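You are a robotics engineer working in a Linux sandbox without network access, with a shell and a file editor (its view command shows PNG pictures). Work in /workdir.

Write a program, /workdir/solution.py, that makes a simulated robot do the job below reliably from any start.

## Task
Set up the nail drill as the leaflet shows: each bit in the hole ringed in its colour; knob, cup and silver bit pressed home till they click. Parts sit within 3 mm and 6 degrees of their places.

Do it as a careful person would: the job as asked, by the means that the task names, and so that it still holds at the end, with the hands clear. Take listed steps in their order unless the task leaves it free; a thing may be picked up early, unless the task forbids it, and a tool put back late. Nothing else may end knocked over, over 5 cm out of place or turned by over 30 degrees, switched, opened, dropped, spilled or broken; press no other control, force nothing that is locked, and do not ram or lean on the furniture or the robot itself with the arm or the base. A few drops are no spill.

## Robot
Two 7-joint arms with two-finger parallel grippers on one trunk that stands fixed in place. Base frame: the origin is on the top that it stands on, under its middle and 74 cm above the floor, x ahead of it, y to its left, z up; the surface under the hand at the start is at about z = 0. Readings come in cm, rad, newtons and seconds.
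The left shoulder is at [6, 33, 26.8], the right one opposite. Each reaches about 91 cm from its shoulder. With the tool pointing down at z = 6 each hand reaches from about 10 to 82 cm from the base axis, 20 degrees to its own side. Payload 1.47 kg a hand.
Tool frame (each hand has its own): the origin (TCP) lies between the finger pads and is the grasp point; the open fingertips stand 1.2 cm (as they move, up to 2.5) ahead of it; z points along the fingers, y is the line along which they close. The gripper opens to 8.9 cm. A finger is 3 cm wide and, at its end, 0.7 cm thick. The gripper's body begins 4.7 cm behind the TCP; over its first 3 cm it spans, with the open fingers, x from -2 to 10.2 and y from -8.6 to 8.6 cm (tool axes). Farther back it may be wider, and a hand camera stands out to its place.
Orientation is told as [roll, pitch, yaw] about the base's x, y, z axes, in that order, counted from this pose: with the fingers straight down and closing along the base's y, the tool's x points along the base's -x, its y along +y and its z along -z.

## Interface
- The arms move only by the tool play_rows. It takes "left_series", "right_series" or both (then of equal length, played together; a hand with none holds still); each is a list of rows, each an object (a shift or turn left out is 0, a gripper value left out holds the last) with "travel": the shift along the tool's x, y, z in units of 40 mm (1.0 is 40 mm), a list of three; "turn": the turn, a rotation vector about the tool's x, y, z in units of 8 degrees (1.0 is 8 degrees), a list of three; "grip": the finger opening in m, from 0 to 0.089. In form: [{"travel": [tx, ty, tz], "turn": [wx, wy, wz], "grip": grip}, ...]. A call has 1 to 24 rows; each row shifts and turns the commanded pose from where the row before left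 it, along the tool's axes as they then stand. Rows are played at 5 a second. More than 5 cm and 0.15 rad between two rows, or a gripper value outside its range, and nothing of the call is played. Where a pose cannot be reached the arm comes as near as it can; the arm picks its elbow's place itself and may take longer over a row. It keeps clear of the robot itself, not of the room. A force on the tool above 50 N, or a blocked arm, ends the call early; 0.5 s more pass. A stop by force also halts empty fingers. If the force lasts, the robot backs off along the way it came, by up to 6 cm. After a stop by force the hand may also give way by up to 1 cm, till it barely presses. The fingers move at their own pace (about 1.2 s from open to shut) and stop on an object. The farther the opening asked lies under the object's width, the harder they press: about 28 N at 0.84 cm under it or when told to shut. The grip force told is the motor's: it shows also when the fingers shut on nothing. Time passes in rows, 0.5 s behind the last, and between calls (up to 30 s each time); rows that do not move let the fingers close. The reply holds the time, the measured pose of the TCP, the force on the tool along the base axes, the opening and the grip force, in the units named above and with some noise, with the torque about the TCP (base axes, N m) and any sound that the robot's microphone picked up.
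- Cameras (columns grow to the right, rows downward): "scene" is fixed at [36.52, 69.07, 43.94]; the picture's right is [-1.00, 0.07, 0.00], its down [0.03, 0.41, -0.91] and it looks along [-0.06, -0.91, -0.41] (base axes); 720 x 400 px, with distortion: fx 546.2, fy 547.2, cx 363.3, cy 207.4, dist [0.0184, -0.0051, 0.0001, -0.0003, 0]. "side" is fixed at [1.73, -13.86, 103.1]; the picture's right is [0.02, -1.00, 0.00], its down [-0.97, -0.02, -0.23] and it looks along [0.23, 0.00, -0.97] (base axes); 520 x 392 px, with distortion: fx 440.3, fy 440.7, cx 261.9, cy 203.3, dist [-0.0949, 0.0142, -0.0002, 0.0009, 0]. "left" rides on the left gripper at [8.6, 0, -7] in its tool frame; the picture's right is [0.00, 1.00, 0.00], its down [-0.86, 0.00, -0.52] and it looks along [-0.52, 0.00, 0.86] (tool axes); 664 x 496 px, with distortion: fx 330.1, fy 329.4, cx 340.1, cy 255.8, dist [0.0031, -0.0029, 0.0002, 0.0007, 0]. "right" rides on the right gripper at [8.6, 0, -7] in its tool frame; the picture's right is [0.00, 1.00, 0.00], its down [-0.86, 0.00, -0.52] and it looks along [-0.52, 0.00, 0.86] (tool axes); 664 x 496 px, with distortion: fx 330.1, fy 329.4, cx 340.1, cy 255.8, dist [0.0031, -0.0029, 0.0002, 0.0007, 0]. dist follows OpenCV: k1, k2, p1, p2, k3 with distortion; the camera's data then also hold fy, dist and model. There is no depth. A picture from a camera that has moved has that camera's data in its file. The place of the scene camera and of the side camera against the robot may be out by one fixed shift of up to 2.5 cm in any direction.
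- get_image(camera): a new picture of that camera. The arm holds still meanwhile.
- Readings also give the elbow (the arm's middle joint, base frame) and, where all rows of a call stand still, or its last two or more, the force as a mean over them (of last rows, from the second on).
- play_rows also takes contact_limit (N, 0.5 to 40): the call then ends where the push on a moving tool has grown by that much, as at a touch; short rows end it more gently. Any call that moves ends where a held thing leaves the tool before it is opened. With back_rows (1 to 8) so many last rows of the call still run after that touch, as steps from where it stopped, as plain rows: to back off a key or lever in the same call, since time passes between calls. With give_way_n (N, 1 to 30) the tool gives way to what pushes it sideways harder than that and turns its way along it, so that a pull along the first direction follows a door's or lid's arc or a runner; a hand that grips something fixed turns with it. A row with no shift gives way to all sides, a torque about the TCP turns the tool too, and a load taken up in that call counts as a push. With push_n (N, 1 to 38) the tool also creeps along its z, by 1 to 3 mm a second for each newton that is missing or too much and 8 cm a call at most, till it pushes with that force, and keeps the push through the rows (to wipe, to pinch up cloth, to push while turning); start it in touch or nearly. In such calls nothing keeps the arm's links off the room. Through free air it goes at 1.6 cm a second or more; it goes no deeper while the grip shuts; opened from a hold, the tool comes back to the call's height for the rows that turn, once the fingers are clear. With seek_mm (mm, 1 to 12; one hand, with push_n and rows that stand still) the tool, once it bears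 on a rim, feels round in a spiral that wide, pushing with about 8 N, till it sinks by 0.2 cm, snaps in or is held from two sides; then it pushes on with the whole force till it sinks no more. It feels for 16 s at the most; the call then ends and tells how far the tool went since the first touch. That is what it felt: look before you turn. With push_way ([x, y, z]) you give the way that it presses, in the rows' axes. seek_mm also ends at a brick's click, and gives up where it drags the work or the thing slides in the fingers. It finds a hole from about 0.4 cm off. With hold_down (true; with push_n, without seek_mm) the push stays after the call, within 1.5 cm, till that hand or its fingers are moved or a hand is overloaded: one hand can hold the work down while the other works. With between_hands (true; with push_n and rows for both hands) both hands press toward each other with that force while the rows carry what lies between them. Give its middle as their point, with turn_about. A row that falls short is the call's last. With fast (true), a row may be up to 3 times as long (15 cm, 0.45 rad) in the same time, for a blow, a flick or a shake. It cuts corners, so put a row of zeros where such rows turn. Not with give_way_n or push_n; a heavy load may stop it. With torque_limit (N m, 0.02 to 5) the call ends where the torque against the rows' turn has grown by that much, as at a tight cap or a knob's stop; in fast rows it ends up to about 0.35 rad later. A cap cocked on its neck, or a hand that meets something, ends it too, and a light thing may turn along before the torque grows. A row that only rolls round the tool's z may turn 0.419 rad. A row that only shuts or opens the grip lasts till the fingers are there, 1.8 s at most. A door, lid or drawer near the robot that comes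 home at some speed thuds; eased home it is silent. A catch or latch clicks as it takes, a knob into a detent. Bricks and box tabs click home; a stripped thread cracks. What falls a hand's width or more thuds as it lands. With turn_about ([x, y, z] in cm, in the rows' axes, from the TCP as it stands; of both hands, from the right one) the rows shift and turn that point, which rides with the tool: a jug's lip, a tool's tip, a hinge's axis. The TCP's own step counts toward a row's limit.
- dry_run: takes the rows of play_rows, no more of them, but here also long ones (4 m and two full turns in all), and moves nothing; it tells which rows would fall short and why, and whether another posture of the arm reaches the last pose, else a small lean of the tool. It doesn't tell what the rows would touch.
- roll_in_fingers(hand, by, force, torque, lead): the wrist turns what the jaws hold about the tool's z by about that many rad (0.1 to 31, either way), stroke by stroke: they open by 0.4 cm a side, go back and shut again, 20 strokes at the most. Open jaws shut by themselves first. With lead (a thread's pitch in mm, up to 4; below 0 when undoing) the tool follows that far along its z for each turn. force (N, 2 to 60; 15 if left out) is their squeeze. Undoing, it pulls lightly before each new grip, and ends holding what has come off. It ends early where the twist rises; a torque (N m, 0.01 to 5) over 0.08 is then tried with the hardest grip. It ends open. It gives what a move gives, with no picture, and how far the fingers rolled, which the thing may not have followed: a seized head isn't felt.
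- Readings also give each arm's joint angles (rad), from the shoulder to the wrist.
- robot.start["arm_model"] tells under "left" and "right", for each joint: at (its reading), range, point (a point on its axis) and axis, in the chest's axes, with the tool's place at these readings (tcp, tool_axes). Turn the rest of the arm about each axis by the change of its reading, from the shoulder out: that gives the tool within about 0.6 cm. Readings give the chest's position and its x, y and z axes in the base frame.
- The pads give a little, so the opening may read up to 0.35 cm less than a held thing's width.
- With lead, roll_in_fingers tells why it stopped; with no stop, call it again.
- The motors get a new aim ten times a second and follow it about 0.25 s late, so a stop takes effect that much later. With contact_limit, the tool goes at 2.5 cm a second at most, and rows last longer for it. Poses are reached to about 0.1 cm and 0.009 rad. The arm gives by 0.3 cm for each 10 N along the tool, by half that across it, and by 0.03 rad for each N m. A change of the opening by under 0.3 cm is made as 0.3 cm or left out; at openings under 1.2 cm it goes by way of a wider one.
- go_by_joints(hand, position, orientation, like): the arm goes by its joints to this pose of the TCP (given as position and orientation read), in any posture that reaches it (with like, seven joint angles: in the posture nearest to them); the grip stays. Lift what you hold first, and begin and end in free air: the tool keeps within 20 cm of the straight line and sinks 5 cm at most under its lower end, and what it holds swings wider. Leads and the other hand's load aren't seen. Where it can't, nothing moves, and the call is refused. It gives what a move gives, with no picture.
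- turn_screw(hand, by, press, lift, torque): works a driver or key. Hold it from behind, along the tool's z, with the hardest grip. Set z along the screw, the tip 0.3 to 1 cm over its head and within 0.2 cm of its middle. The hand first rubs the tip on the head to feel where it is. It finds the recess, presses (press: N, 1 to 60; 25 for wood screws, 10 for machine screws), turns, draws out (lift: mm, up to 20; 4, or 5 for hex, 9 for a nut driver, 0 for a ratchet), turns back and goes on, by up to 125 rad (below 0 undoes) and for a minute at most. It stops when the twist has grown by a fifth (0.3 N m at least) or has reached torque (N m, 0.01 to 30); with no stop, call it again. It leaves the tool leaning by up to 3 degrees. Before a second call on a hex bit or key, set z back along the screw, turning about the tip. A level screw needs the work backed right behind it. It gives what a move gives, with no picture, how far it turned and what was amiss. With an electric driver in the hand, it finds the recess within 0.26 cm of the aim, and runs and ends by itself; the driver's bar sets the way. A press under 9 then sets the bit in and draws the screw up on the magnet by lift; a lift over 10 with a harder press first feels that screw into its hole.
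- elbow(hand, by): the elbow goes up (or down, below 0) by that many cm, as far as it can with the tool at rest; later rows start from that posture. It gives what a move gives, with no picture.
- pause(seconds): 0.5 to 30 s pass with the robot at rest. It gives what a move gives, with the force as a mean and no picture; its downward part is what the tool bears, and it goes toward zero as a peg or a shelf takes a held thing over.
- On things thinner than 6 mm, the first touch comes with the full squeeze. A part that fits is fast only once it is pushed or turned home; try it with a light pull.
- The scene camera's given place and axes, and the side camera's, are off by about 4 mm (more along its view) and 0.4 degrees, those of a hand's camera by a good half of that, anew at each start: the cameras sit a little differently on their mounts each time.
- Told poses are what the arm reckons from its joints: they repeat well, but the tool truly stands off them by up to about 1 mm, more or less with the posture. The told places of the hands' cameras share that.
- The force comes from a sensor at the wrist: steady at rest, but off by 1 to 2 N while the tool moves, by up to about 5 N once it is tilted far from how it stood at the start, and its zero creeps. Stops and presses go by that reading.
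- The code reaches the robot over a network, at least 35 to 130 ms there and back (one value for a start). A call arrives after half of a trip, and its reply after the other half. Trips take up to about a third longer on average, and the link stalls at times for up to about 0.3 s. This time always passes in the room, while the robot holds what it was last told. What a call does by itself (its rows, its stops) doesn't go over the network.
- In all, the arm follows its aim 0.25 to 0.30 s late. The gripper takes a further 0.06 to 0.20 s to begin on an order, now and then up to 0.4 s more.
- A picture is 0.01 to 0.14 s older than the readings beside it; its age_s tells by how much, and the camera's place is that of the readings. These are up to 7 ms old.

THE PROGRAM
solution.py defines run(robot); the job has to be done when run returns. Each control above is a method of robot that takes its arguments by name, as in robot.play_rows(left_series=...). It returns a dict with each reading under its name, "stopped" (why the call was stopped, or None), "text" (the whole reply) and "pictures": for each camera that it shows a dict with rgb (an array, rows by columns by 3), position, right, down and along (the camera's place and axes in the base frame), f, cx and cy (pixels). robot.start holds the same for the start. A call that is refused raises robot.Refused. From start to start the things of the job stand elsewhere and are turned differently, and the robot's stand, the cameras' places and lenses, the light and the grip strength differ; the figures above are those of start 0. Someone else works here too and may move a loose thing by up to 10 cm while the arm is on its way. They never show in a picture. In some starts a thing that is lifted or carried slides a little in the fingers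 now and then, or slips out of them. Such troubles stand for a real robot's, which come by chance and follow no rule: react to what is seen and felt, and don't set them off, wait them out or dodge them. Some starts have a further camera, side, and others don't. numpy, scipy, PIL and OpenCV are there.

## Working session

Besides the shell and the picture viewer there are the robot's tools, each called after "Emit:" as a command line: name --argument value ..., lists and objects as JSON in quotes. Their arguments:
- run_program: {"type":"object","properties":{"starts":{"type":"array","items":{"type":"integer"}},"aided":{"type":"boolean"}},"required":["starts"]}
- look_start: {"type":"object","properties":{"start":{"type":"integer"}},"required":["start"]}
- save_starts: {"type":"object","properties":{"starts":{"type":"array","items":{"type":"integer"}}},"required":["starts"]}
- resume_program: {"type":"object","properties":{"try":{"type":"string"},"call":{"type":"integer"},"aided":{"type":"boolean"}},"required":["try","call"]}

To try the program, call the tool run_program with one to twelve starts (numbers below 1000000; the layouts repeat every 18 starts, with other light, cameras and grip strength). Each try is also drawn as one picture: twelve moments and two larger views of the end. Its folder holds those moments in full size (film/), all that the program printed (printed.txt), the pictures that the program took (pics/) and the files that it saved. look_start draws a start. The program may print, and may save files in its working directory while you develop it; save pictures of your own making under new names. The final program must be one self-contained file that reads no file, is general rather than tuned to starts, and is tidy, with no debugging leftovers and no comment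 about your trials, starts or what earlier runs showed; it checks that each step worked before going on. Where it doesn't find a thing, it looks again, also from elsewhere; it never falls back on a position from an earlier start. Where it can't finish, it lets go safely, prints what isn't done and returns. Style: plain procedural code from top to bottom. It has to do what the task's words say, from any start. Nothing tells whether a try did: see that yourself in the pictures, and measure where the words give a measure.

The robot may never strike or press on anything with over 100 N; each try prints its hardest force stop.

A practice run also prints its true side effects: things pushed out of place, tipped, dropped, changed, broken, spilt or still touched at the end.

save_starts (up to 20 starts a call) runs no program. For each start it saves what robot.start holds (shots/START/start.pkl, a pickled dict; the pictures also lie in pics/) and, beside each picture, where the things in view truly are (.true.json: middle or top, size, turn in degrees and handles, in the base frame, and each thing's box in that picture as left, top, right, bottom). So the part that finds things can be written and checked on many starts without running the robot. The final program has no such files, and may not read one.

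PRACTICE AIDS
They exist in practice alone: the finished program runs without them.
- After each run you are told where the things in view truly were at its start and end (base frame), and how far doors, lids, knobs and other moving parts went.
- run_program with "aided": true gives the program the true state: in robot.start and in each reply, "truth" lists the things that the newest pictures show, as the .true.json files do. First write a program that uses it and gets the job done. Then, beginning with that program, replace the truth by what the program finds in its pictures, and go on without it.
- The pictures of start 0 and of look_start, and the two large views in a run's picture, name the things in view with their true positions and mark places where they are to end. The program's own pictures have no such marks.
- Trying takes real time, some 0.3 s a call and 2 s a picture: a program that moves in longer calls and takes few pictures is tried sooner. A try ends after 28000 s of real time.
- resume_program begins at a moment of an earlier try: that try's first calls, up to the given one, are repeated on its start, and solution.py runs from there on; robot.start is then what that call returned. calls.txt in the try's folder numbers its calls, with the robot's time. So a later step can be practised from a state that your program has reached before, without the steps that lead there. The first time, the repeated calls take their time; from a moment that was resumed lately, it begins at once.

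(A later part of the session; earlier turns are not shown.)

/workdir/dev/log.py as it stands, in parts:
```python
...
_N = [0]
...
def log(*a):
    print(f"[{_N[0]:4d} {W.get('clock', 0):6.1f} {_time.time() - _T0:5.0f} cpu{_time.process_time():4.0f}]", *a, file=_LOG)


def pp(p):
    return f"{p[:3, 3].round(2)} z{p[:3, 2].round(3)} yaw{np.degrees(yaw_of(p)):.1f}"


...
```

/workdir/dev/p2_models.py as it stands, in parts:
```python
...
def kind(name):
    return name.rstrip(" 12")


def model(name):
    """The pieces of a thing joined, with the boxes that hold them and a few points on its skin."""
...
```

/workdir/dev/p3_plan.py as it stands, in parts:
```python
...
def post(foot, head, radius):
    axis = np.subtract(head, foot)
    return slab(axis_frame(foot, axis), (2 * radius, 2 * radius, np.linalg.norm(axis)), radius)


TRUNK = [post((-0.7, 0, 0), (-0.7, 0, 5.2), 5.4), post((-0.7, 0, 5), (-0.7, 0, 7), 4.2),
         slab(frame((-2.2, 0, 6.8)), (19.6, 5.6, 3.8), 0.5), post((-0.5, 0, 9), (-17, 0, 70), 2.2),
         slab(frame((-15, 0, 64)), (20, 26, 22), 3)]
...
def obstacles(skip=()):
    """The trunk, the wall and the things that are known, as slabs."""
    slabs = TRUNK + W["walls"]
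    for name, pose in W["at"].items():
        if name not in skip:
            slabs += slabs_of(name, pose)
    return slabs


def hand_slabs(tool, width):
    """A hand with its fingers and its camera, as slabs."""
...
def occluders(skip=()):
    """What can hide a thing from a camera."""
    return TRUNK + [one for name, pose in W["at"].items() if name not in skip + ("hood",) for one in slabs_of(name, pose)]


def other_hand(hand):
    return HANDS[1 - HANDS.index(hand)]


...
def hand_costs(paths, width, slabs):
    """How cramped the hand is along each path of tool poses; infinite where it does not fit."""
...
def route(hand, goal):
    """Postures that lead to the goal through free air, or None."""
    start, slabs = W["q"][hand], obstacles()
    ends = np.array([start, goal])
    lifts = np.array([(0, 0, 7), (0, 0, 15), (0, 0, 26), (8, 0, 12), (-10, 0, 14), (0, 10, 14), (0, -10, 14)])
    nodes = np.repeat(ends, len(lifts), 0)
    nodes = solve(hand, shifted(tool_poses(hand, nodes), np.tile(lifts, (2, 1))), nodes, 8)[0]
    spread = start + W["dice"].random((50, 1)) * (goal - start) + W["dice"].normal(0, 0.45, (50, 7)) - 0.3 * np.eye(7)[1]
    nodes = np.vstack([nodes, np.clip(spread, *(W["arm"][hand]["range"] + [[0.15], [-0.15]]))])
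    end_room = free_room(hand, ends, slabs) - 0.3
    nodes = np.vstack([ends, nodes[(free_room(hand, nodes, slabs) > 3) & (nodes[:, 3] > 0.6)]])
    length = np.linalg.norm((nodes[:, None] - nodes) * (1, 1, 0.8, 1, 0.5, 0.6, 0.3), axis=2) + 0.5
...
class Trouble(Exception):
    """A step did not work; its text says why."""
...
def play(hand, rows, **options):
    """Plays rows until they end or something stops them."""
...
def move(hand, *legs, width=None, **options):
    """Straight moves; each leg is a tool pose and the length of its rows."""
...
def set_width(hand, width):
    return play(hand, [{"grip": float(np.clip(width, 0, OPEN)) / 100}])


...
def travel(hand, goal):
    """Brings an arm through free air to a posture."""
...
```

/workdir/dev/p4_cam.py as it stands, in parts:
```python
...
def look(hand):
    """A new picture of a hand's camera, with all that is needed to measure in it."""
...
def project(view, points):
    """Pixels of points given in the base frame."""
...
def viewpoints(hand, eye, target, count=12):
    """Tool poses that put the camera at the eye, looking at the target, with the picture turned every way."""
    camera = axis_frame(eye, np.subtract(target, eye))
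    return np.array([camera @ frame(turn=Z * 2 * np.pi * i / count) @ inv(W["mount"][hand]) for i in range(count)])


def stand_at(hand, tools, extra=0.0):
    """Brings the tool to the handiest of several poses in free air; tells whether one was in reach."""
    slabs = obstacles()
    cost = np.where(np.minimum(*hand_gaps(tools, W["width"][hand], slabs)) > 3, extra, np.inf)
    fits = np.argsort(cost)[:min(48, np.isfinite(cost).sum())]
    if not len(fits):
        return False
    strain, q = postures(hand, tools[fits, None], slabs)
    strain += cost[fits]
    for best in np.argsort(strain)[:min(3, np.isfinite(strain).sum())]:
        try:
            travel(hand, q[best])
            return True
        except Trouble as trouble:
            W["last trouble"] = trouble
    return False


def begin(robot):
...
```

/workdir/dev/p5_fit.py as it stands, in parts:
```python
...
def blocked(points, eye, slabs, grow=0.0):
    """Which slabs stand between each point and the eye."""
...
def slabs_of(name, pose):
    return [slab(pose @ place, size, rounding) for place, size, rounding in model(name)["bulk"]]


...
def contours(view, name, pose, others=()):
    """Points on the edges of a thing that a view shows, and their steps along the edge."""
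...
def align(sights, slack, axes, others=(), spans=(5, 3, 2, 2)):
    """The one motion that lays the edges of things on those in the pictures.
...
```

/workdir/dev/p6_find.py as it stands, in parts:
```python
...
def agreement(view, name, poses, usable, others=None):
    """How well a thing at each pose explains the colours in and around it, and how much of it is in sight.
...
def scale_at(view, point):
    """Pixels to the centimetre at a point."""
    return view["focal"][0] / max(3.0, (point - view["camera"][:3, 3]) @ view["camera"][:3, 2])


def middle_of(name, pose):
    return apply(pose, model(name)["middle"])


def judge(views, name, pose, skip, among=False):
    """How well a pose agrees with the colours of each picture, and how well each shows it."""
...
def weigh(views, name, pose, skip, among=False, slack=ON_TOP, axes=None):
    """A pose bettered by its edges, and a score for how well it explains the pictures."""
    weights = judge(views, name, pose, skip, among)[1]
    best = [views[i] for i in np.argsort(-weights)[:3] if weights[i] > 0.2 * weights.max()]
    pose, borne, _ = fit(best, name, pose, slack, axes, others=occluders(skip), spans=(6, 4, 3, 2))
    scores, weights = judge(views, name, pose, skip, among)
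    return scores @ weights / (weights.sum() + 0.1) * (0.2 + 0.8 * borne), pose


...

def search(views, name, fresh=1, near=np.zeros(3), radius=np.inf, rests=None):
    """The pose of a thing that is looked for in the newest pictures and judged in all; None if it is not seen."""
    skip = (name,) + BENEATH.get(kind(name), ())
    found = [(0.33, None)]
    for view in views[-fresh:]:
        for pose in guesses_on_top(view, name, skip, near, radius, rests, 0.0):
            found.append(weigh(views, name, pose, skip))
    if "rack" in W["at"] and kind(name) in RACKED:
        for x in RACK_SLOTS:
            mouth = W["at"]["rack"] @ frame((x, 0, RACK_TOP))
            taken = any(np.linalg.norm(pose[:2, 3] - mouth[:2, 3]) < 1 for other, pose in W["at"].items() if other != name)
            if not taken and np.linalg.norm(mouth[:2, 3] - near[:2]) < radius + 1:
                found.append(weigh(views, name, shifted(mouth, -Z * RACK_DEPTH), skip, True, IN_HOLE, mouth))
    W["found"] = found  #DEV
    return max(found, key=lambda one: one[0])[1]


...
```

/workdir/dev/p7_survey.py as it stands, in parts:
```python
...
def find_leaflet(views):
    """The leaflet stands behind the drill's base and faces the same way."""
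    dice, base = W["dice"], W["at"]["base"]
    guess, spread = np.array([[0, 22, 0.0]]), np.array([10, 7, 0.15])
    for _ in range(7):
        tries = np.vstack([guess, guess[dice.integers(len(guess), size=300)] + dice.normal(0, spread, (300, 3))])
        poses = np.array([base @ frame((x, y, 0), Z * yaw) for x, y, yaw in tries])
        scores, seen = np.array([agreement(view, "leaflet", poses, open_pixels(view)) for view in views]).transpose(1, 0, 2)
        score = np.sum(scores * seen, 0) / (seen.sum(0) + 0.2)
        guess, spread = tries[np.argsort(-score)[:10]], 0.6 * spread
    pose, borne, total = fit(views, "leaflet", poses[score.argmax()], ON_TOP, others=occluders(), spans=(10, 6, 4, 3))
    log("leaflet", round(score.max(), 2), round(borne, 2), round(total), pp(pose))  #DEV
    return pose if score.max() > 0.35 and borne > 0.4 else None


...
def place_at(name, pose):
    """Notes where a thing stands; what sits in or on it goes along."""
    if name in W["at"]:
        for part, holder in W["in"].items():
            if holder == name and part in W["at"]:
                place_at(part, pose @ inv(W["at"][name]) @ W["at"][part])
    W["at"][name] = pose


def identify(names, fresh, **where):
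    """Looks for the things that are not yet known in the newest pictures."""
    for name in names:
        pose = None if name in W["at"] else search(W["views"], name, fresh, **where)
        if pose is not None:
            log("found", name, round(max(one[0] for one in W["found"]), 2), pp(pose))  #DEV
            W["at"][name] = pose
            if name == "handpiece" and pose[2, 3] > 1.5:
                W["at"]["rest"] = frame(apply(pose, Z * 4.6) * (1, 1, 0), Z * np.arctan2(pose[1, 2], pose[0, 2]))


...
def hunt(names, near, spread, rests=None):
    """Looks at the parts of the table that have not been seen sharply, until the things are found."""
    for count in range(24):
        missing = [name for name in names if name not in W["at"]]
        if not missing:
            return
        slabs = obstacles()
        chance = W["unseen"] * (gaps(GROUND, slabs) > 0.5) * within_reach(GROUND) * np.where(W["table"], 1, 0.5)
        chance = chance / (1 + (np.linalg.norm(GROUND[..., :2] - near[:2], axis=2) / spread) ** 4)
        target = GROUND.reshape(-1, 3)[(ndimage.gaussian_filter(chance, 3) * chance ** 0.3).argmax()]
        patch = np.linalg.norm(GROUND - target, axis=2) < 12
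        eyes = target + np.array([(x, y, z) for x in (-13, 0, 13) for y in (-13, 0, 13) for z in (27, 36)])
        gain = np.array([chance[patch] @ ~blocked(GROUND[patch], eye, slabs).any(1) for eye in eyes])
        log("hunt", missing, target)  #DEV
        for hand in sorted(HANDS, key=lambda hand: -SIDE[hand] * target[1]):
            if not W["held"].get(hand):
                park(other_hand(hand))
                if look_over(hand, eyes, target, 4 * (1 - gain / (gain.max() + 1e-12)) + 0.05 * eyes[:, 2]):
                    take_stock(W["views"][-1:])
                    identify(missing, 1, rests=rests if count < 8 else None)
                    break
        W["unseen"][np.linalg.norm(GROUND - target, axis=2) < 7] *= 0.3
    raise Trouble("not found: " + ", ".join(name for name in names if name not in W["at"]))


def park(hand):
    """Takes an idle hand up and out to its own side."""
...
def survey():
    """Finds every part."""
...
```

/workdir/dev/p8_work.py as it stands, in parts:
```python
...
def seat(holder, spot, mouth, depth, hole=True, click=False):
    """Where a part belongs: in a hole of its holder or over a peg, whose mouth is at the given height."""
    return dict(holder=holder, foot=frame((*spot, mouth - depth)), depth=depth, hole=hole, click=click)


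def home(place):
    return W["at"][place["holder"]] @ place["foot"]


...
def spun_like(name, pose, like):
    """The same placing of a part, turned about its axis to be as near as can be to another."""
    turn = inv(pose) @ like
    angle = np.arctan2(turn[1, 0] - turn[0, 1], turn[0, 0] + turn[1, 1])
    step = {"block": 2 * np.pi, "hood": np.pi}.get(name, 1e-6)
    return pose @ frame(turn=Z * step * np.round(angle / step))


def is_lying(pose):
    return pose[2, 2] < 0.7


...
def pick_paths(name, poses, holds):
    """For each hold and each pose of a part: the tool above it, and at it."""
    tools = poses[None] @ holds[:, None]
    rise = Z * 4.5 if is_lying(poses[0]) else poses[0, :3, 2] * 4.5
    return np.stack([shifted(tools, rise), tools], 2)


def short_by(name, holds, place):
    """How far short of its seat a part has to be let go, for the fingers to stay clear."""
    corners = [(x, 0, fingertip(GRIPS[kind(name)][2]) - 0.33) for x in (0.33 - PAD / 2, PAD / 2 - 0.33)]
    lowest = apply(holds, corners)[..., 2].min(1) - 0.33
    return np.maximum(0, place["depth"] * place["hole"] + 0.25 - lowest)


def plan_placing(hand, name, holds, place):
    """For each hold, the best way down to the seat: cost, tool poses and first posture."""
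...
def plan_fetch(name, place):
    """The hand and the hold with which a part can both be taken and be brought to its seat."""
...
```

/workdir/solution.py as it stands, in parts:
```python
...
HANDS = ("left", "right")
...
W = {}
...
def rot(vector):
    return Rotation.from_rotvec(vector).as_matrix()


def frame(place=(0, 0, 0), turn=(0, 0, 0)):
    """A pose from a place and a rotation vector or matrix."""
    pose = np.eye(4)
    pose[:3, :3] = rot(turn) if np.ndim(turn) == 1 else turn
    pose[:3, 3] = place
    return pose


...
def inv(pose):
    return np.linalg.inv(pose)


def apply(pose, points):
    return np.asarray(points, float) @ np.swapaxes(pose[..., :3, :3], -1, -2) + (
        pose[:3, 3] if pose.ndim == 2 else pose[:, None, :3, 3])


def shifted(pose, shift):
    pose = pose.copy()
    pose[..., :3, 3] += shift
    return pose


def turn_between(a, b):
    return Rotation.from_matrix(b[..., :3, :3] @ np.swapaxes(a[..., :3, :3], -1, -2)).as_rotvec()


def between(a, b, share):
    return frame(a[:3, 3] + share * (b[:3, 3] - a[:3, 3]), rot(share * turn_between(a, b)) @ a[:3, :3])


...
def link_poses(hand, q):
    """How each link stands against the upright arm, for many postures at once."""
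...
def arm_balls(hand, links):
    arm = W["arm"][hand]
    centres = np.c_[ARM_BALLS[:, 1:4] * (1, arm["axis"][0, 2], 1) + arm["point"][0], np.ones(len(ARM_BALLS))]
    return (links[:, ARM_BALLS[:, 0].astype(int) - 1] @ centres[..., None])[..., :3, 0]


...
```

```bash
cd /workdir && python - <<'E'
s=open('dev/p3_plan.py').read()
s=s.replace('''    """The trunk, the wall and the things that are known, as slabs."""
    slabs = TRUNK + W["walls"]
    for name, pose in W["at"].items():
''','''    """The trunk, the wall and the things that are known, as slabs."""
    slabs = TRUNK + W["walls"]
    for name, pose in list(W["at"].items()) + [(name, W["tool"][hand] @ grip) for hand, (name, grip) in W["held"].items()]:
''')
s=s.replace('''    start, slabs = W["q"][hand], obstacles()
''','''    start, slabs = W["q"][hand], obstacles(W["held"].get(hand, ())[:1])
''')
open('dev/p3_plan.py','w').write(s)
s=open('dev/p4_cam.py').read()
s=s.replace('''    return np.array([camera @ frame(turn=Z * 2 * np.pi * i / count) @ inv(W["mount"][hand]) for i in range(count)])''','''    mount = frame(turn=-0.17 * X) @ inv(W["mount"][hand])
    return np.array([camera @ frame(turn=Z * 2 * np.pi * i / count) @ mount for i in range(count)])''')
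s=s.replace('def stand_at(hand, tools, extra=0.0):','def stand_at(hand, tools, extra=0.0, reserved=()):').replace('''    slabs = obstacles()
    cost = np.where''','''    slabs = obstacles() + list(reserved)
    cost = np.where''').replace('min(48, np.isfinite(cost).sum())','min(120, np.isfinite(cost).sum())')
s=s.replace('''            W["last trouble"] = trouble
''','''            print(trouble)
''')
open('dev/p4_cam.py','w').write(s)
s=open('dev/p6_find.py').read()
s=s.replace('''    pose, borne, _ = fit(best, name, pose, slack, axes, others=occluders(skip), spans=(6, 4, 3, 2))
''','''    span = int(np.clip(0.5 * scale_at(best[0], pose[:3, 3]), 5, 12)) if best else 5
    pose, borne, _ = fit(best, name, pose, slack, axes, others=occluders(skip), spans=(span, 4, 3, 2))
''')
open('dev/p6_find.py','w').write(s)
s=open('dev/p7_survey.py').read()
s=s.replace('''            W["at"][name] = pose
            if name == "handpiece" and pose[2, 3] > 1.5:
                W["at"]["rest"] = frame(apply(pose, Z * 4.6) * (1, 1, 0), Z * np.arctan2(pose[1, 2], pose[0, 2]))
''','''            found_at(name, pose)
''')
s=s.replace('''def identify(names''','''def found_at(name, pose):
    """Notes where a loose thing was seen, with the rack or the rest that bears it."""
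    place_at(name, pose)
    W["in"].pop(name, None)
    if name in RACKED and not is_lying(pose):
        W["in"][name] = "rack"
    if name == "handpiece" and pose[2, 3] > 1.5:
        W["at"]["rest"] = frame(apply(pose, Z * 4.6) * (1, 1, 0), Z * np.arctan2(pose[1, 2], pose[0, 2]))


def identify(names''')
s=s.replace('score.max() > 0.35 and borne > 0.4','score.max() > 0.4 and borne > 0.3')
open('dev/p7_survey.py','w').write(s)
E
cat > dev/p9_job.py <<'E'


# ---------------------------------------------------------------- taking a part

def review(view, wanted):
    """Measures the wanted part anew, and follows any other thing that has been moved."""
    for name, pose in list(W["at"].items()):
        if name not in W["in"] and name not in (wanted, "leaflet", "rest"):
            skip = (name,) + BENEATH.get(name, ())
            score, weight = judge([view], name, pose, skip)
            if weight[0] > 1 and (score[0] < 0.2 or name == W["in"].get(wanted)):
                moved = search([view], name, near=middle_of(name, pose), radius=11, least=0.45)
                log("review", name, score, weight, pp(pose), "->", None if moved is None else pp(moved))  #DEV
                if moved is not None:
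                    found_at(name, moved)
    middle = middle_of(wanted, W["at"][wanted])
    for radius in (2, 11):
        pose = search([view], wanted, near=middle, radius=radius)
        log("recheck", wanted, round(max(one[0] for one in W["found"]), 2), pp(W["at"][wanted]), "->", None if pose is None else pp(pose))  #DEV
        if pose is not None:
            return found_at(wanted, pose)
    forget(wanted, middle)
    raise Trouble(f"the {wanted} is not where it was")


def forget(name, near):
    W["at"].pop(name, None)
    W["in"].pop(name, None)
    W["last seen"][name], W["views"] = near, []
    W["unseen"][:] = 1


def is_held(hand, name):
    return abs(W["width"][hand] - GRIPS[kind(name)][2] + 0.1) < 0.45


def fetch(name, place):
    """Takes up a part so that it can be brought to its place."""
    width = GRIPS[kind(name)][2]
    for _ in range(4):
        plan = plan_fetch(name, place)
        hand = plan["hand"]
        log("plan", name, hand, round(plan["cost"], 1), pp(plan["hold"]))  #DEV
        if not np.isfinite(plan["cost"]):
            raise Trouble(f"there is no way to take the {name}")
        park(other_hand(hand))
        if abs(W["width"][hand] - width - GAPE) > 0.3:
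            set_width(hand, width + GAPE)
        travel(hand, plan["q"])
        review(look(hand), name)
        pose = spun_like(name, W["at"][name], plan["path"][1] @ inv(plan["hold"]))
        path = pick_paths(name, pose[None], plan["hold"][None])[0]
        near = np.linalg.norm(path[0, 1, :3, 3] - plan["path"][1, :3, 3]) < 1.5
        if near and np.linalg.norm(turn_between(path[0, 1], plan["path"][1])) < 0.2 and np.isfinite(
                hand_costs(path, width + GAPE, obstacles((name,)))[0]):
            break
    else:
        raise Trouble(f"the {name} cannot be come at")
    above, tool = path[0]
    touch = is_lying(pose) and width < 2
    move(hand, (between(above, tool, 0.25), 1.5))
    reply = move(hand, (shifted(tool, Z * 0.6), 0.5), (shifted(tool, Z * -0.4 * touch), 0.12 if touch else 0.2), contact_limit=5)
    log("pick landing", W["tool"][hand][:3, 3] - tool[:3, 3])  #DEV
    if W["tool"][hand][2, 3] > tool[2, 3] + 0.4:
        move(hand, (above, 1.5))
        raise Trouble(f"the fingers met something over the {name}: {reply['stopped']}")
    set_width(hand, 0)
    if not is_held(hand, name):
        set_width(hand, width + GAPE)
        move(hand, (above, 1.5))
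        raise Trouble(f"the fingers did not close on the {name}")
    W["held"][hand] = name, inv(plan["hold"])
    del W["at"][name]
    W["in"].pop(name, None)
    rise = above[:3, 3] - tool[:3, 3]
    reply = move(hand, (shifted(W["tool"][hand], 0.35 * rise), 0.5), (shifted(W["tool"][hand], rise), 1.5))
    if reply["stopped"]:
        raise Trouble(f"lifting the {name}: {reply['stopped']}")


# ---------------------------------------------------------------- putting a part in its place

def watch(hand, name, place):
    """Brings the other hand's camera to where it sees the part and its seat from a second side."""
    low, high = (tool_for(hand, place, height) for height in (0, place["depth"] + 0.7))
    pose, mouth = high @ W["held"][hand][1], apply(home(place), Z * place["depth"])
    own = (high @ W["mount"][hand])[:3, 3] - mouth
    distance = 18 + 1.1 * model(name)["reach"]
    slabs, eyes, costs = hand_slabs(high, W["width"][hand]) + occluders(), [], []
    points = np.vstack([pose[:3, 3], mouth + 0.2 * Z, apply(pose, model(name)["skin"])])
    for bearing in np.arange(20) * np.pi / 10:
        for rise in (0.35, 0.55, 0.8):
            eyes.append(mouth + distance * (rot(Z * bearing) @ rot(-Y * rise) @ X))
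            unseen = blocked(points, eyes[-1], slabs).any(1)
            across = abs(np.sin(bearing - np.arctan2(own[1], own[0])))
            costs.append(8 * unseen[2:].mean() + 4 * unseen[:2].sum() + 5 * (1 - across) ** 1.5)
    tools = np.concatenate([viewpoints(other_hand(hand), eye, mouth + 1.5 * Z, 8) for eye in eyes])
    sink = low[:3, 3] - W["tool"][hand][:3, 3]
    wrist = arm_balls(hand, link_poses(hand, W["q"][hand]))[0, 17:]
    reserved = hand_slabs(low, W["width"][hand]) + [post(ball + sink - 4 * Z, ball, 4.5) for ball in wrist]
    if not stand_at(other_hand(hand), tools, np.repeat(costs, 8), reserved):
        raise Trouble(f"the {name} cannot be watched")
    log("watch cost", round(costs[np.linalg.norm(np.array(eyes) - (W["tool"][other_hand(hand)] @ W["mount"][other_hand(hand)])[:3, 3], axis=1).argmin()], 1), "of", round(min(costs), 1))  #DEV


def tool_for(hand, place, height):
    """The tool pose that holds the part square over its seat, at a height."""
    name, grip = W["held"][hand]
    return spun_like(name, home(place) @ frame(Z * height), W["tool"][hand] @ grip) @ inv(grip)


def height_over(hand, place):
    return (inv(home(place)) @ W["tool"][hand] @ W["held"][hand][1])[2, 3]


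def track(views, name, pose, axes, slack, others, tries):
    """Fits a thing from its expected pose and from others round it; gives the best and how well that is borne out."""
    found = []
    for count in range(tries):
        stray = W["dice"].normal(0, slack) * (count > 0)
        start = axes @ frame(stray[:3], stray[3:]) @ inv(axes) @ pose
        fitted, borne, total = fit(views, name, start, slack, axes, others=others, spans=(10, 6, 3, 2))
        colour = np.array([agreement(view, name, fitted[None], 0 * view["free"], others) for view in views])[..., 0]
        score = borne * (colour[:, 0] @ colour[:, 1] / (colour[:, 1].sum() + 0.01)) ** 0.5 * min(1, total / 60)
        found.append((score - 0.04 * (count > 0), borne, total, fitted))
        if count == 0 and score > 0.8:
            break
    best = max(found, key=lambda one: one[0])
    log("    track", name, np.round(best[:3], 2), "first", round(found[0][0], 2), "moved", (inv(axes) @ best[3] @ inv(pose) @ axes)[:3, 3], np.degrees(turn_between(pose, best[3]) @ axes[:3, :3]))  #DEV
    return best[3], best[0]


def look_at_seat(name, place, pose):
    """Pictures of both hands' cameras, each set right by how it shows the part's holder."""
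    holder, views = place["holder"], [look(hand) for hand in HANDS]
    others = occluders((holder, name)) + (slabs_of(name, pose) if name != "hood" else [])
    axes = W["at"][holder] @ frame(model(holder)["middle"])
    slack = (0.2, 0.2, 0.2, 0.03, 0.03, 0) if holder == "handpiece" else (0.2, 0.2, 0.15, 0, 0, 0.02 * (holder != "cup"))
    seen, score = track(views, holder, W["at"][holder], axes, slack, others, 4)
    if score < 0.3:
        raise Trouble(f"the {holder} is not where it was")
    place_at(holder, seen)
    mouth = home(place) @ frame(Z * place["depth"])
    for view in views:
        motion = align([(view, holder, seen)], (0.06, 0.06, 0.06, 0.002, 0.002, 0.002), mouth, others, (4, 3, 2))[0]
        view["camera"] = inv(motion) @ view["camera"]
        log("    view shift", (inv(mouth) @ motion @ mouth)[:3, 3])  #DEV
    return views


def measure_grip(hand, place):
    """Finds how the part stands against its seat, and takes that as the way it sits in the fingers."""
    name, grip = W["held"][hand]
    pose = W["tool"][hand] @ grip
    views = look_at_seat(name, place, pose)
    slack = (0.3, 0.3, 0.3, 0.06, 0.06, 0.03 * (name in ("block", "hood")))
    seen, score = track(views, name, pose, pose @ frame(Z * GRIPS[kind(name)][0]), slack, occluders(), 12)
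    keep(views, [(name, seen), (place["holder"], W["at"][place["holder"]])])  #DEV
    if score < 0.3:
        raise Trouble(f"the {name} is not seen in the fingers")
    W["held"][hand] = name, inv(W["tool"][hand]) @ seen
    log("  part vs seat", pp(inv(home(place)) @ seen))  #DEV
    return np.linalg.norm(apply(inv(home(place)) @ seen, [0 * Z, Z])[:, :2], axis=1).max()


def steady(reply, name):
    if reply["stopped"]:
        raise Trouble(f"stopped with the {name}: {reply['stopped']}")


def bring_over(hand, name, place):
    """Carries a part over its seat, with the other hand watching."""
    for _ in range(3):
        cost, _, q = plan_placing(hand, name, inv(W["held"][hand][1])[None], place)
        if not np.isfinite(cost[0]):
            break
        park(other_hand(hand))
        travel(hand, q[0])
        watch(hand, name, place)
        measure_grip(hand, place)
        short = short_by(name, inv(W["held"][hand][1])[None], place)[0]
        path = np.array([[tool_for(hand, place, place["depth"] + 4.5), tool_for(hand, place, short)]])
        if np.isfinite(hand_costs(path, W["width"][hand] + LET_GO, obstacles((name,)))[0]):
            return
    raise Trouble(f"there is no way to put the {name} in its place")


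def insert(hand, name, place):
    """Lowers a part into or onto its seat by feel, aiming anew where it lands on the rim."""
    depth = place["depth"]
    for _ in range(4):
        for _ in range(3):
            if name == "hood" and height_over(hand, place) > depth + 4:
                steady(move(hand, (tool_for(hand, place, depth + 4), 1.0)), name)
            steady(move(hand, (tool_for(hand, place, depth + 0.8), 0.8)), name)
            if measure_grip(hand, place) < 0.2:
                break
        short = short_by(name, inv(W["held"][hand][1])[None], place)[0]
        end = short if short > 0.2 else -0.2
        legs = [(depth + 0.35, 0.25), (max(depth - 0.5, end), 0.12), (end + 0.5, 0.3), (end, 0.12)]
        legs = [(tool_for(hand, place, height), step) for height, step in legs if height == depth + 0.35 or height <= max(depth - 0.5, end)]
        reply = move(hand, *legs, contact_limit=7)
        log("  inserted to", round(height_over(hand, place), 2), "short", round(short, 2), "of", depth, pp(inv(home(place)) @ W["tool"][hand] @ W["held"][hand][1]))  #DEV
        if not is_held(hand, name):
            raise Trouble(f"the {name} left the fingers")
        if height_over(hand, place) < depth - 0.35:
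            return
    raise Trouble(f"the {name} does not go in")


def press(hand, force):
    """Pushes straight down; tells whether something clicked."""
    way = (W["tool"][hand][:3, :3].T @ -Z).tolist()
    reply = play(hand, [{}] * 8, push_n=force, push_way=way)
    log("  press", reply["text"][:0], [l for l in reply["text"].split("\n") if not l.startswith(("left_", "right_", "chest", "clock"))])  #DEV
    return "click" in reply["text"]


def deliver(hand, name, place):
    bring_over(hand, name, place)
    insert(hand, name, place)
    if place["click"]:
        press(hand, 25)
        log("  pressed to", round(height_over(hand, place), 2))  #DEV
    pose = W["tool"][hand] @ W["held"].pop(hand)[1]
    set_width(hand, GRIPS[kind(name)][2] + LET_GO)
    W["at"][name], W["in"][name] = spun_like(name, home(place), pose), place["holder"]
    move(hand, (shifted(W["tool"][hand], Z * 1.5), 0.5), (shifted(W["tool"][hand], Z * (6.5 if name in ("hood", "handpiece") else 5)), 1.5))
    views = look_at_seat(name, place, W["at"][name])
    slack = (0.15, 0.15, 0.4, 0.04, 0.04, 0.02 * (name in ("block", "hood")))
    seen, score = track(views, name, W["at"][name], W["at"][name] @ frame(Z * place["depth"]), slack, occluders((name,)), 8)
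    keep(views, [(name, seen), (place["holder"], W["at"][place["holder"]])])  #DEV
    log("PLACED", name, round(score, 2), pp(inv(home(place)) @ seen))  #DEV
    W["at"][name] = seen


def set_in(name, place):
    for _ in range(3):
        try:
            holding = [hand for hand in W["held"] if W["held"][hand][0] == name]
            if holding and not is_held(holding[0], name):
                forget(name, W["tool"][holding[0]][:3, 3])
                del W["held"][holding[0]]
            if not W["held"]:
                hunt([name], W["last seen"].get(name, W["at"]["base"][:3, 3]), 15)
                fetch(name, place)
            return deliver(next(iter(W["held"])), name, place)
        except Trouble as trouble:
            log("TROUBLE", trouble)  #DEV
            print(trouble)
    raise Trouble(f"the {name} could not be set in")


def run(robot):
    begin(robot)
    W["last seen"] = {}
    try:
        survey()
        steps = [("block", seat("base", RECESS, BASE_TOP, 0.8))]
        steps += [(colour + " bit", seat("block", HOLES[i], BLOCK_TOP, 1.5))
                  for colour, i in (("red", 5), ("blue", 3), ("green", 0), ("yellow", 1), ("pink", 2), ("white", 4))]
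        steps += [(name, seat("block", PEGS[i], BLOCK_TOP + 1.4, 1.4, False)) for name, i in (
            ("orange sleeve 1", 0), ("purple sleeve 1", 2), ("orange sleeve 2", 1), ("purple sleeve 2", 3))]
        steps += [("hood", seat("block", (0, 0), BLOCK_TOP, 1.2, False)), ("knob", seat("base", SHAFT, 6, 0.9, False, True)),
                  ("brush", seat("base", BRUSH_HOLE, BASE_TOP, 2)), ("cup", seat("base", WELL, BASE_TOP, 1, click=True)),
                  ("handpiece", seat("cup", (0, 0), 4.4, 4)), ("silver bit", seat("handpiece", (0, 0), 12, 1.5, click=True))]
        for name, place in steps:
            try:  #DEV
                set_in(name, place)
            except Trouble as trouble:  #DEV
                log("GAVE UP", trouble)  #DEV
                if W["held"] or name == "block":  #DEV
                    break  #DEV
        for hand in HANDS:
            park(hand)
    except Exception:
        log(_tb.format_exc())
E
cat >> dev/log.py <<'E'


def keep(views, items):
    """Saves crops with the fitted outlines."""
    ims = []
    for v in views:
        n, p = items[0]
        u = project(v, apply(p, model(n)["skin"]))
        c, h = (u.min(0) + u.max(0)) / 2, max(60, np.ptp(u, axis=0).max() * 0.75)
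        s = 200 / h
        M = np.array([[s, 0, 200 - s * c[0]], [0, s, 200 - s * c[1]]])
        im = cv2.warpAffine((255 * (v["rgb"][:, :, ::-1] / 255.) ** 0.7).astype(np.uint8), M, (400, 400), flags=cv2.INTER_CUBIC)
        for k, (n, p) in enumerate(items):
            loc, st = contours(v, n, p, occluders((n,)))
            for e in project(v, apply(p, loc)) @ M[:, :2].T + M[:, 2]:
                cv2.circle(im, (int(e[0] * 16), int(e[1] * 16)), 12, (0, 255, 0) if k == 0 else (0, 200, 255), -1, cv2.LINE_AA, 4)
        ims.append(im)
    im = np.hstack(ims)
    cv2.putText(im, f"{_N[0]} {items[0][0]}", (4, 14), 0, 0.5, (0, 0, 255), 1)
    cv2.imwrite(f"k{_N[0]:04d}.jpg", im)
E
python - <<'E'
s=open('/workdir/dev/p6_find.py').read()
s=s.replace("radius=np.inf, rests=None):","radius=np.inf, rests=None, least=0.33):").replace("found = [(0.33, None)]","found = [(least, None)]")
open('/workdir/dev/p6_find.py','w').write(s)
s=open('/workdir/dev/p7_survey.py').read()
s=s.replace('''    for count in range(24):
        missing''','''    for count in range(20):
        missing''')
open('/workdir/dev/p7_survey.py','w').write(s)
E
cat > dev/build.sh <<'E'
#!/bin/bash
cd /workdir; cat dev/p[0-9]_*.py dev/log.py $1 > solution.py; python -m pyflakes solution.py 2>/dev/null; python -c "import ast;ast.parse(open('solution.py').read())"
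E
chmod +x dev/build.sh; dev/build.sh; wc solution.py
```

```text
 1752 11344 87976 solution.py
```

```bash
cd /workdir && wc -l dev/p[0-9]_*.py dev/log.py
```

```text
  186 dev/p1_kin.py
  167 dev/p2_models.py
  270 dev/p3_plan.py
   95 dev/p4_cam.py
  117 dev/p5_fit.py
  255 dev/p6_find.py
  185 dev/p7_survey.py
  113 dev/p8_work.py
  277 dev/p9_job.py
   87 dev/log.py
 1752 total
```

Emit:
run_program --starts '[0,25,29]' --aided true

```text
start 0: the program ran to its end; ended at 105 s after 50 calls; force stops 0; side effects: drill block is still touched; picture: runs/009_start0/film.png
truly, at the start (base frame, cm): bit block middle [19.1, 13.6, 1.7], turned -96.0 degrees; green bullet bit middle [36.4, 12.8, 3.0], turned 91.0 degrees; yellow barrel bit middle [36.2, 22.4, 2.8], turned 91.0 degrees; pink cone bit middle [36.5, 6.4, 2.8], turned 91.0 degrees; blue ball bit middle [6.2, -7.1, 0.4], turned 63.0 degrees; white flame bit middle [36.4, 9.6, 2.8], turned 91.0 degrees; red drum bit middle [62.1, 4.4, 0.6], turned -24.0 degrees; wire brush middle [36.5, 3.3, 3.7], turned 91.0 degrees; orange sanding sleeve middle [39.8, -20.1, 1.0], turned 155.0 degrees; orange sanding sleeve middle [19.6, -16.3, 1.0], turned 48.0 degrees; purple sanding sleeve middle [15.2, -20.1, 1.0], turned 161.0 degrees; purple sanding sleeve middle [22.6, -47.7, 1.0], turned 38.0 degrees; clear hood middle [46.0, 12.8, 2.8], turned -81.0 degrees; drill handpiece middle [38.2, -36.1, 1.8], turned -21.0 degrees; speed knob middle [17.9, -52.0, 0.9], turned 120.0 degrees; charging cup middle [14.1, -8.6, 1.8], turned -48.0 degrees
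truly, at the end (base frame, cm): bit block middle [32.6, -11.3, 11.1], turned -90.0 degrees; green bullet bit middle [36.4, 12.8, 3.0], turned 91.0 degrees; yellow barrel bit middle [36.2, 22.4, 2.8], turned 91.0 degrees; pink cone bit middle [36.5, 6.4, 2.8], turned 91.0 degrees; blue ball bit middle [6.2, -7.1, 0.4], turned 63.0 degrees; white flame bit middle [36.4, 9.6, 2.8], turned 91.0 degrees; red drum bit middle [62.1, 4.4, 0.6], turned -24.0 degrees; wire brush middle [36.5, 3.3, 3.7], turned 91.0 degrees; orange sanding sleeve middle [39.8, -20.1, 1.0], turned 155.0 degrees; orange sanding sleeve middle [19.6, -16.3, 1.0], turned 48.0 degrees; purple sanding sleeve middle [15.2, -20.1, 1.0], turned 161.0 degrees; purple sanding sleeve middle [22.6, -47.7, 1.0], turned 38.0 degrees; clear hood middle [46.0, 12.8, 2.8], turned -81.0 degrees; drill handpiece middle [38.2, -36.1, 1.8], turned -21.0 degrees; speed knob middle [17.9, -52.0, 0.9], turned 120.0 degrees; charging cup middle [14.1, -8.6, 1.8], turned -48.0 degrees
the left arm has no free way
the left arm has no free way

start 25: the program ran to its end; ended at 109 s after 51 calls; force stops 0; side effects: drill block is still touched; picture: runs/009_start25/film.png
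truly, at the start (base frame, cm): bit block middle [13.3, 10.7, 1.7], turned -37.0 degrees; green bullet bit middle [34.6, 20.6, 3.0], turned 87.0 degrees; yellow barrel bit middle [35.0, 30.2, 2.8], turned 87.0 degrees; pink cone bit middle [34.2, 14.2, 2.8], turned 87.0 degrees; blue ball bit middle [44.5, 7.8, 0.4], turned -93.0 degrees; white flame bit middle [34.4, 17.4, 2.8], turned 87.0 degrees; red drum bit middle [21.8, 24.0, 0.6], turned -3.0 degrees; wire brush middle [34.1, 11.1, 3.7], turned 87.0 degrees; orange sanding sleeve middle [46.5, -8.3, 1.0], turned 86.0 degrees; orange sanding sleeve middle [17.2, -10.7, 1.0], turned 168.0 degrees; purple sanding sleeve middle [33.2, -26.8, 1.0], turned 6.0 degrees; purple sanding sleeve middle [27.3, -26.2, 1.0], turned -31.0 degrees; clear hood middle [48.4, 29.9, 2.8], turned 40.0 degrees; drill handpiece middle [44.8, -23.1, 1.8], turned -2.0 degrees; speed knob middle [42.0, -12.4, 0.9], turned 77.0 degrees; charging cup middle [39.7, -35.1, 1.8], turned 146.0 degrees
truly, at the end (base frame, cm): bit block middle [32.4, -1.3, 11.2], turned -90.0 degrees; green bullet bit middle [34.6, 20.6, 3.0], turned 87.0 degrees; yellow barrel bit middle [35.0, 30.2, 2.8], turned 87.0 degrees; pink cone bit middle [34.2, 14.2, 2.8], turned 87.0 degrees; blue ball bit middle [44.5, 7.8, 0.4], turned -93.0 degrees; white flame bit middle [34.4, 17.4, 2.8], turned 87.0 degrees; red drum bit middle [21.8, 24.0, 0.6], turned -3.0 degrees; wire brush middle [34.1, 11.1, 3.7], turned 87.0 degrees; orange sanding sleeve middle [46.5, -8.3, 1.0], turned 86.0 degrees; orange sanding sleeve middle [17.2, -10.7, 1.0], turned 168.0 degrees; purple sanding sleeve middle [33.2, -26.8, 1.0], turned 6.0 degrees; purple sanding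 sleeve middle [27.3, -26.2, 1.0], turned -31.0 degrees; clear hood middle [48.4, 29.9, 2.8], turned 40.0 degrees; drill handpiece middle [44.8, -23.1, 1.8], turned -2.0 degrees; speed knob middle [42.0, -12.4, 0.9], turned 77.0 degrees; charging cup middle [39.7, -35.1, 1.8], turned 146.0 degrees
the right arm has no free way
the right arm has no free way
the left arm has no free way

start 29: the program ran to its end; ended at 88 s after 41 calls; force stops 0; side effects: drill block is still touched; picture: runs/009_start29/film.png
truly, at the start (base frame, cm): bit block middle [44.5, 12.1, 1.7], turned -109.0 degrees; green bullet bit middle [34.5, 23.3, 3.0], turned 90.0 degrees; yellow barrel bit middle [34.5, 32.9, 2.8], turned 90.0 degrees; pink cone bit middle [34.5, 16.9, 2.8], turned 90.0 degrees; blue ball bit middle [18.6, 9.2, 0.4], turned -160.0 degrees; white flame bit middle [34.5, 20.1, 2.8], turned 90.0 degrees; red drum bit middle [20.0, 30.3, 0.6], turned 79.0 degrees; wire brush middle [34.5, 13.8, 3.7], turned 90.0 degrees; orange sanding sleeve middle [47.3, -39.8, 1.0], turned -51.0 degrees; orange sanding sleeve middle [18.0, -12.4, 1.0], turned 94.0 degrees; purple sanding sleeve middle [40.1, -38.9, 1.0], turned -135.0 degrees; purple sanding sleeve middle [35.2, -43.0, 1.0], turned -38.0 degrees; clear hood middle [51.2, 27.5, 2.8], turned -159.0 degrees; drill handpiece middle [44.0, -17.9, 1.8], turned -7.0 degrees; speed knob middle [40.2, -32.7, 0.9], turned -119.0 degrees; charging cup middle [29.8, -24.5, 1.8], turned -74.0 degrees
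truly, at the end (base frame, cm): bit block middle [32.4, -1.2, 11.2], turned -90.0 degrees; green bullet bit middle [34.5, 23.3, 3.0], turned 90.0 degrees; yellow barrel bit middle [34.5, 32.9, 2.8], turned 90.0 degrees; pink cone bit middle [34.5, 16.9, 2.8], turned 90.0 degrees; blue ball bit middle [18.6, 9.2, 0.4], turned -160.0 degrees; white flame bit middle [34.5, 20.1, 2.8], turned 90.0 degrees; red drum bit middle [20.0, 30.3, 0.6], turned 79.0 degrees; wire brush middle [34.5, 13.8, 3.7], turned 90.0 degrees; orange sanding sleeve middle [47.3, -39.8, 1.0], turned -51.0 degrees; orange sanding sleeve middle [18.0, -12.4, 1.0], turned 94.0 degrees; purple sanding sleeve middle [40.1, -38.9, 1.0], turned -135.0 degrees; purple sanding sleeve middle [35.2, -43.0, 1.0], turned -38.0 degrees; clear hood middle [51.2, 27.5, 2.8], turned -159.0 degrees; drill handpiece middle [44.0, -17.9, 1.8], turned -7.0 degrees; speed knob middle [40.2, -32.7, 0.9], turned -119.0 degrees; charging cup middle [29.8, -24.5, 1.8], turned -74.0 degrees
```

```bash
cd /workdir && cut -c1-210 runs/009_start0/log.txt | tail -75
```

```text
[  26   28.8    36 cpu   7] found base 0.75 [ 30.61 -15.16   0.03] z[0. 0. 1.] yaw-89.8
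[  26   28.8    37 cpu   8] leaflet 0.61 0.46 1199 [ 44.16 -24.1   -0.1 ] z[0. 0. 1.] yaw-90.4
[  27   36.5    43 cpu   8]     go_b l 0  [22.09, 50.0, 37.98] F [0.1, 0.2, 0.1] w 8.87 g 0.1  dq0.06 q[-0.8 -0.8 -0.   2.3 -0.   1.7 -1.6]  
[  28   38.1    46 cpu   8]     go_b r 0  [21.93, -50.04, 38.04] F [-0.1, 0.1, -0.1] w 8.87 g 0.1  dq0.06 q[-0.8 -0.8 -0.   2.3 -0.   1.7 -1.6]  
[  28   38.1    47 cpu   9] found rack 0.68 [36.34 14.28 -0.  ] z[0. 0. 1.] yaw91.1
[  28   38.1    53 cpu  13] found block 0.46 [19.1  13.42  0.01] z[0. 0. 1.] yaw-96.2
[  28   38.1    57 cpu  16] found handpiece 0.62 [ 40.46 -30.81   1.8 ] z[-0.37 -0.93  0.  ] yaw-21.5
[  28   38.1    59 cpu  17] found hood 0.75 [46.06 12.58 -0.  ] z[0. 0. 1.] yaw99.7
[  28   38.1    62 cpu  19] found cup 0.57 [ 15.77 -10.4    1.78] z[-0.66  0.76  0.  ] yaw-139.0
[  28   38.1    65 cpu  21] found purple sleeve 1 0.69 [ 22.74 -47.79  -0.  ] z[0. 0. 1.] yaw-126.2
[  28   38.1    65 cpu  22] found purple sleeve 2 0.54 [ 15.24 -20.29  -0.  ] z[0. 0. 1.] yaw-144.2
[  28   38.1    68 cpu  23] found orange sleeve 1 0.59 [ 39.86 -20.23  -0.  ] z[0. 0. 1.] yaw-9.5
[  28   38.1    71 cpu  25] found orange sleeve 2 0.41 [ 19.69 -16.49  -0.  ] z[0. 0. 1.] yaw-9.2
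[  29   58.0    84 cpu  25]     go_b l 0  [41.75, 14.37, 18.79] F [-0.4, -0.1, -0.5] w 8.87 g 0.1  dq0.08 q[0.3 0.  0.1 2.1 0.1 1.3 0.4]  
[  30   58.0    87 cpu  25]     look left [41.72 14.31 18.81] z[-0.28 -0.01 -0.96] yaw1.1
[  30   58.0    91 cpu  27] found brush 0.48 [36.66  3.2   0.63] z[-0.02 -0.01  1.  ] yaw-89.1
[  30   58.0    93 cpu  29] found green bit 0.6 [36.48 12.7   0.6 ] z[ 0.01 -0.02  1.  ] yaw-89.1
[  30   58.0    95 cpu  30] found yellow bit 0.53 [36.3  22.31  0.6 ] z[-0.01 -0.02  1.  ] yaw-89.1
[  30   58.0    96 cpu  31] found pink bit 0.58 [36.6   6.37  0.61] z[-0.01 -0.04  1.  ] yaw-89.0
[  30   58.0   100 cpu  34] found white bit 0.33 [36.52  9.51  0.6 ] z[-0. -0.  1.] yaw-89.1
[  30   58.0   102 cpu  35] found blue bit 0.44 [ 4.77 -6.33  0.13] z[ 0.88 -0.45  0.13] yaw62.8
[  30   58.0   103 cpu  35] found red bit 0.66 [62.77  5.81  0.6 ] z[-0.33 -0.94  0.  ] yaw-19.0
[  30   58.0   106 cpu  38] found silver bit 0.35 [36.44 15.9   0.6 ] z[-0.01 -0.02  1.  ] yaw-89.1
[  30   58.0   106 cpu  38] hunt ['knob'] [ -2.  -16.    0.5]
[  31   73.8   117 cpu  38]     go_b l 0  [22.13, 49.98, 37.95] F [-0.1, 0.2, -0.3] w 8.87 g 0.0  dq0.05 q[-0.7 -0.8 -0.1  2.3 -0.   1.7 -1.5]  
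[  32   76.8   120 cpu  38]     go_b r 0  [11.24, -10.93, 19.72] F [2.1, 2.2, 1.7] w 8.87 g 0.1  dq0.01 q[ 0.9 -0.4 -0.   2.6  0.4  1.5 -1.5]  
[  33   76.8   122 cpu  38]     look right [ 11.3  -10.91  19.63] z[-0.63 -0.11 -0.77] yaw122.6
[  33   76.8   122 cpu  39] hunt ['knob'] [ 22.  -44.    0.5]
[  34   78.4   124 cpu  39]     go_b l 0  [22.15, 49.98, 37.96] F [0.1, 0.1, -0.3] w 8.87 g 0.1  dq0.05 q[-0.7 -0.8 -0.1  2.3 -0.   1.7 -1.5]  
[  35   80.6   126 cpu  39]     go_b r 0  [30.18, -39.78, 22.54] F [0.7, 1.1, 0.7] w 8.87 g 0.0  dq0.02 q[-0.1 -0.5 -0.   2.5 -0.1  1.5 -1.4]  
[  36   80.6   128 cpu  39]     look right [ 30.19 -39.84  22.53] z[-0.31 -0.06 -0.95] yaw72.9
[  36   80.6   128 cpu  40] found knob 0.47 [ 17.88 -52.13  -0.  ] z[0. 0. 1.] yaw145.7
[  36   80.6   128 cpu  40] plan block right 0.4 [-0.    0.    3.43] z[ 0.  0. -1.] yaw180.0
[  37   83.3   131 cpu  40]     go_b l 0  [22.04, 49.98, 37.97] F [-0.1, 0.0, -0.2] w 8.87 g 0.1  dq0.05 q[-0.7 -0.8 -0.1  2.3 -0.   1.7 -1.5]  
[  38   84.5   132 cpu  40]     play r 1  [30.2, -39.71, 22.54] F [0.7, 1.2, 0.9] w 6.61 g 0.2   
[  39   87.0   135 cpu  40]     go_b r 0  [19.11, 13.46, 7.94] F [0.1, -0.3, 0.0] w 6.61 g 0.0  dq0.04 q[ 1.3  0.3  0.   2.2 -0.   0.7 -0.2]  
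[  40   87.0   136 cpu  40]     look right [19.09 13.39  7.94] z[-0. -0. -1.] yaw83.7
[  40   87.0   137 cpu  41] recheck block 0.69 [19.1  13.42  0.01] z[0. 0. 1.] yaw-96.2 -> [19.1  13.59  0.1 ] z[0. 0. 1.] yaw-96.1
[  41   88.5   138 cpu  41]     play r 1  [19.1, 13.51, 6.9] F [0.1, -0.2, -0.1] w 6.61 g 0.2   
[  42   90.9   139 cpu  41]     play r 9 {'contact_limit': 5} [19.1, 13.57, 3.56] F [0.0, 0.1, 0.1] w 6.61 g 0.1   
[  42   90.9   139 cpu  41] pick landing [-0.   -0.02  0.03]
[  43   92.9   141 cpu  41]     play r 1  [19.1, 13.57, 3.57] F [-0.1, -0.7, 0.0] w 4.99 g 27.2   
[  44   94.7   144 cpu  41]     play r 6  [19.06, 13.57, 8.07] F [0.1, 0.0, -1.2] w 4.99 g 27.8   
[  45   95.5   145 cpu  41]     go_b l 0  [22.04, 49.98, 37.97] F [-0.1, 0.2, -0.5] w 8.87 g 0.1  dq0.05 q[-0.7 -0.8 -0.1  2.3 -0.   1.7 -1.5]  
[  46   97.2   148 cpu  41]     go_b r 0  [32.63, -11.35, 20.01] F [-0.2, -0.2, -0.8] w 4.99 g 27.9  dq0.01 q[ 0.7 -0.4  0.   2.5  0.   1.  -0.9]  
[  47   98.3   150 cpu  41]     go_b r 0  [32.58, -11.33, 12.97] F [0.1, -0.3, -0.8] w 4.99 g 27.3  dq0.01 q[ 0.7 -0.3  0.   2.6  0.   0.8 -0.9]  
[  48  104.4   163 cpu  45]     go_b l 0  [42.64, 0.64, 15.11] F [-1.9, -3.8, -3.7] w 8.87 g 0.0  dq0.03 q[ 0.3  0.4  0.   2.   1.   1.4 -0.2]  
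[  48  104.4   163 cpu  45] watch cost 3.7 of 0.7
[  49  104.4   165 cpu  45]     look left [42.63  0.56 15.15] z[-0.51 -0.69 -0.51] yaw-14.8
[  50  104.4   166 cpu  45]     look right [ 32.56 -11.4   12.94] z[-0.   -0.01 -1.  ] yaw90.1
[  50  104.4   166 cpu  45] Traceback (most recent call last):
  File "solution.py", line 1657, in run
    set_in(name, place)
    ~~~~~~^^^^^^^^^^^^^
  File "solution.py", line 1635, in set_in
    return deliver(next(iter(W["held"])), name, place)
  File "solution.py", line 1608, in deliver
    bring_over(hand, name, place)
    ~~~~~~~~~~^^^^^^^^^^^^^^^^^^^
  File "solution.py", line 1568, in bring_over
    measure_grip(hand, place)
    ~~~~~~~~~~~~^^^^^^^^^^^^^
  File "solution.py", line 1543, in measure_grip
    views = look_at_seat(name, place, pose)
  File "solution.py", line 1527, in look_at_seat
    seen, score = track(views, holder, W["at"][holder], axes, slack, others, 4)
                  ~~~~~^^^^^^^^^^^^^^^^^^^^^^^^^^^^^^^^^^^^^^^^^^^^^^^^^^^^^^^^
  File "solution.py", line 1511, in track
    colour = np.array([agreement(view, name, fitted[None], 0 * view["free"], others) for view in views])[..., 0]
                       ~~~~~~~~~^^^^^^^^^^^^^^^^^^^^^^^^^^^^^^^^^^^^^^^^^^^^^^^^^^^^
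  File "solution.py", line 947, in agreement
    weight = facing * sample(view["no arm"], pixels) * ~hidden(view, apply(poses[0], shape["centre"][faces]), others)
                             ~~~~^^^^^^^^^^
KeyError: 'no arm'
```

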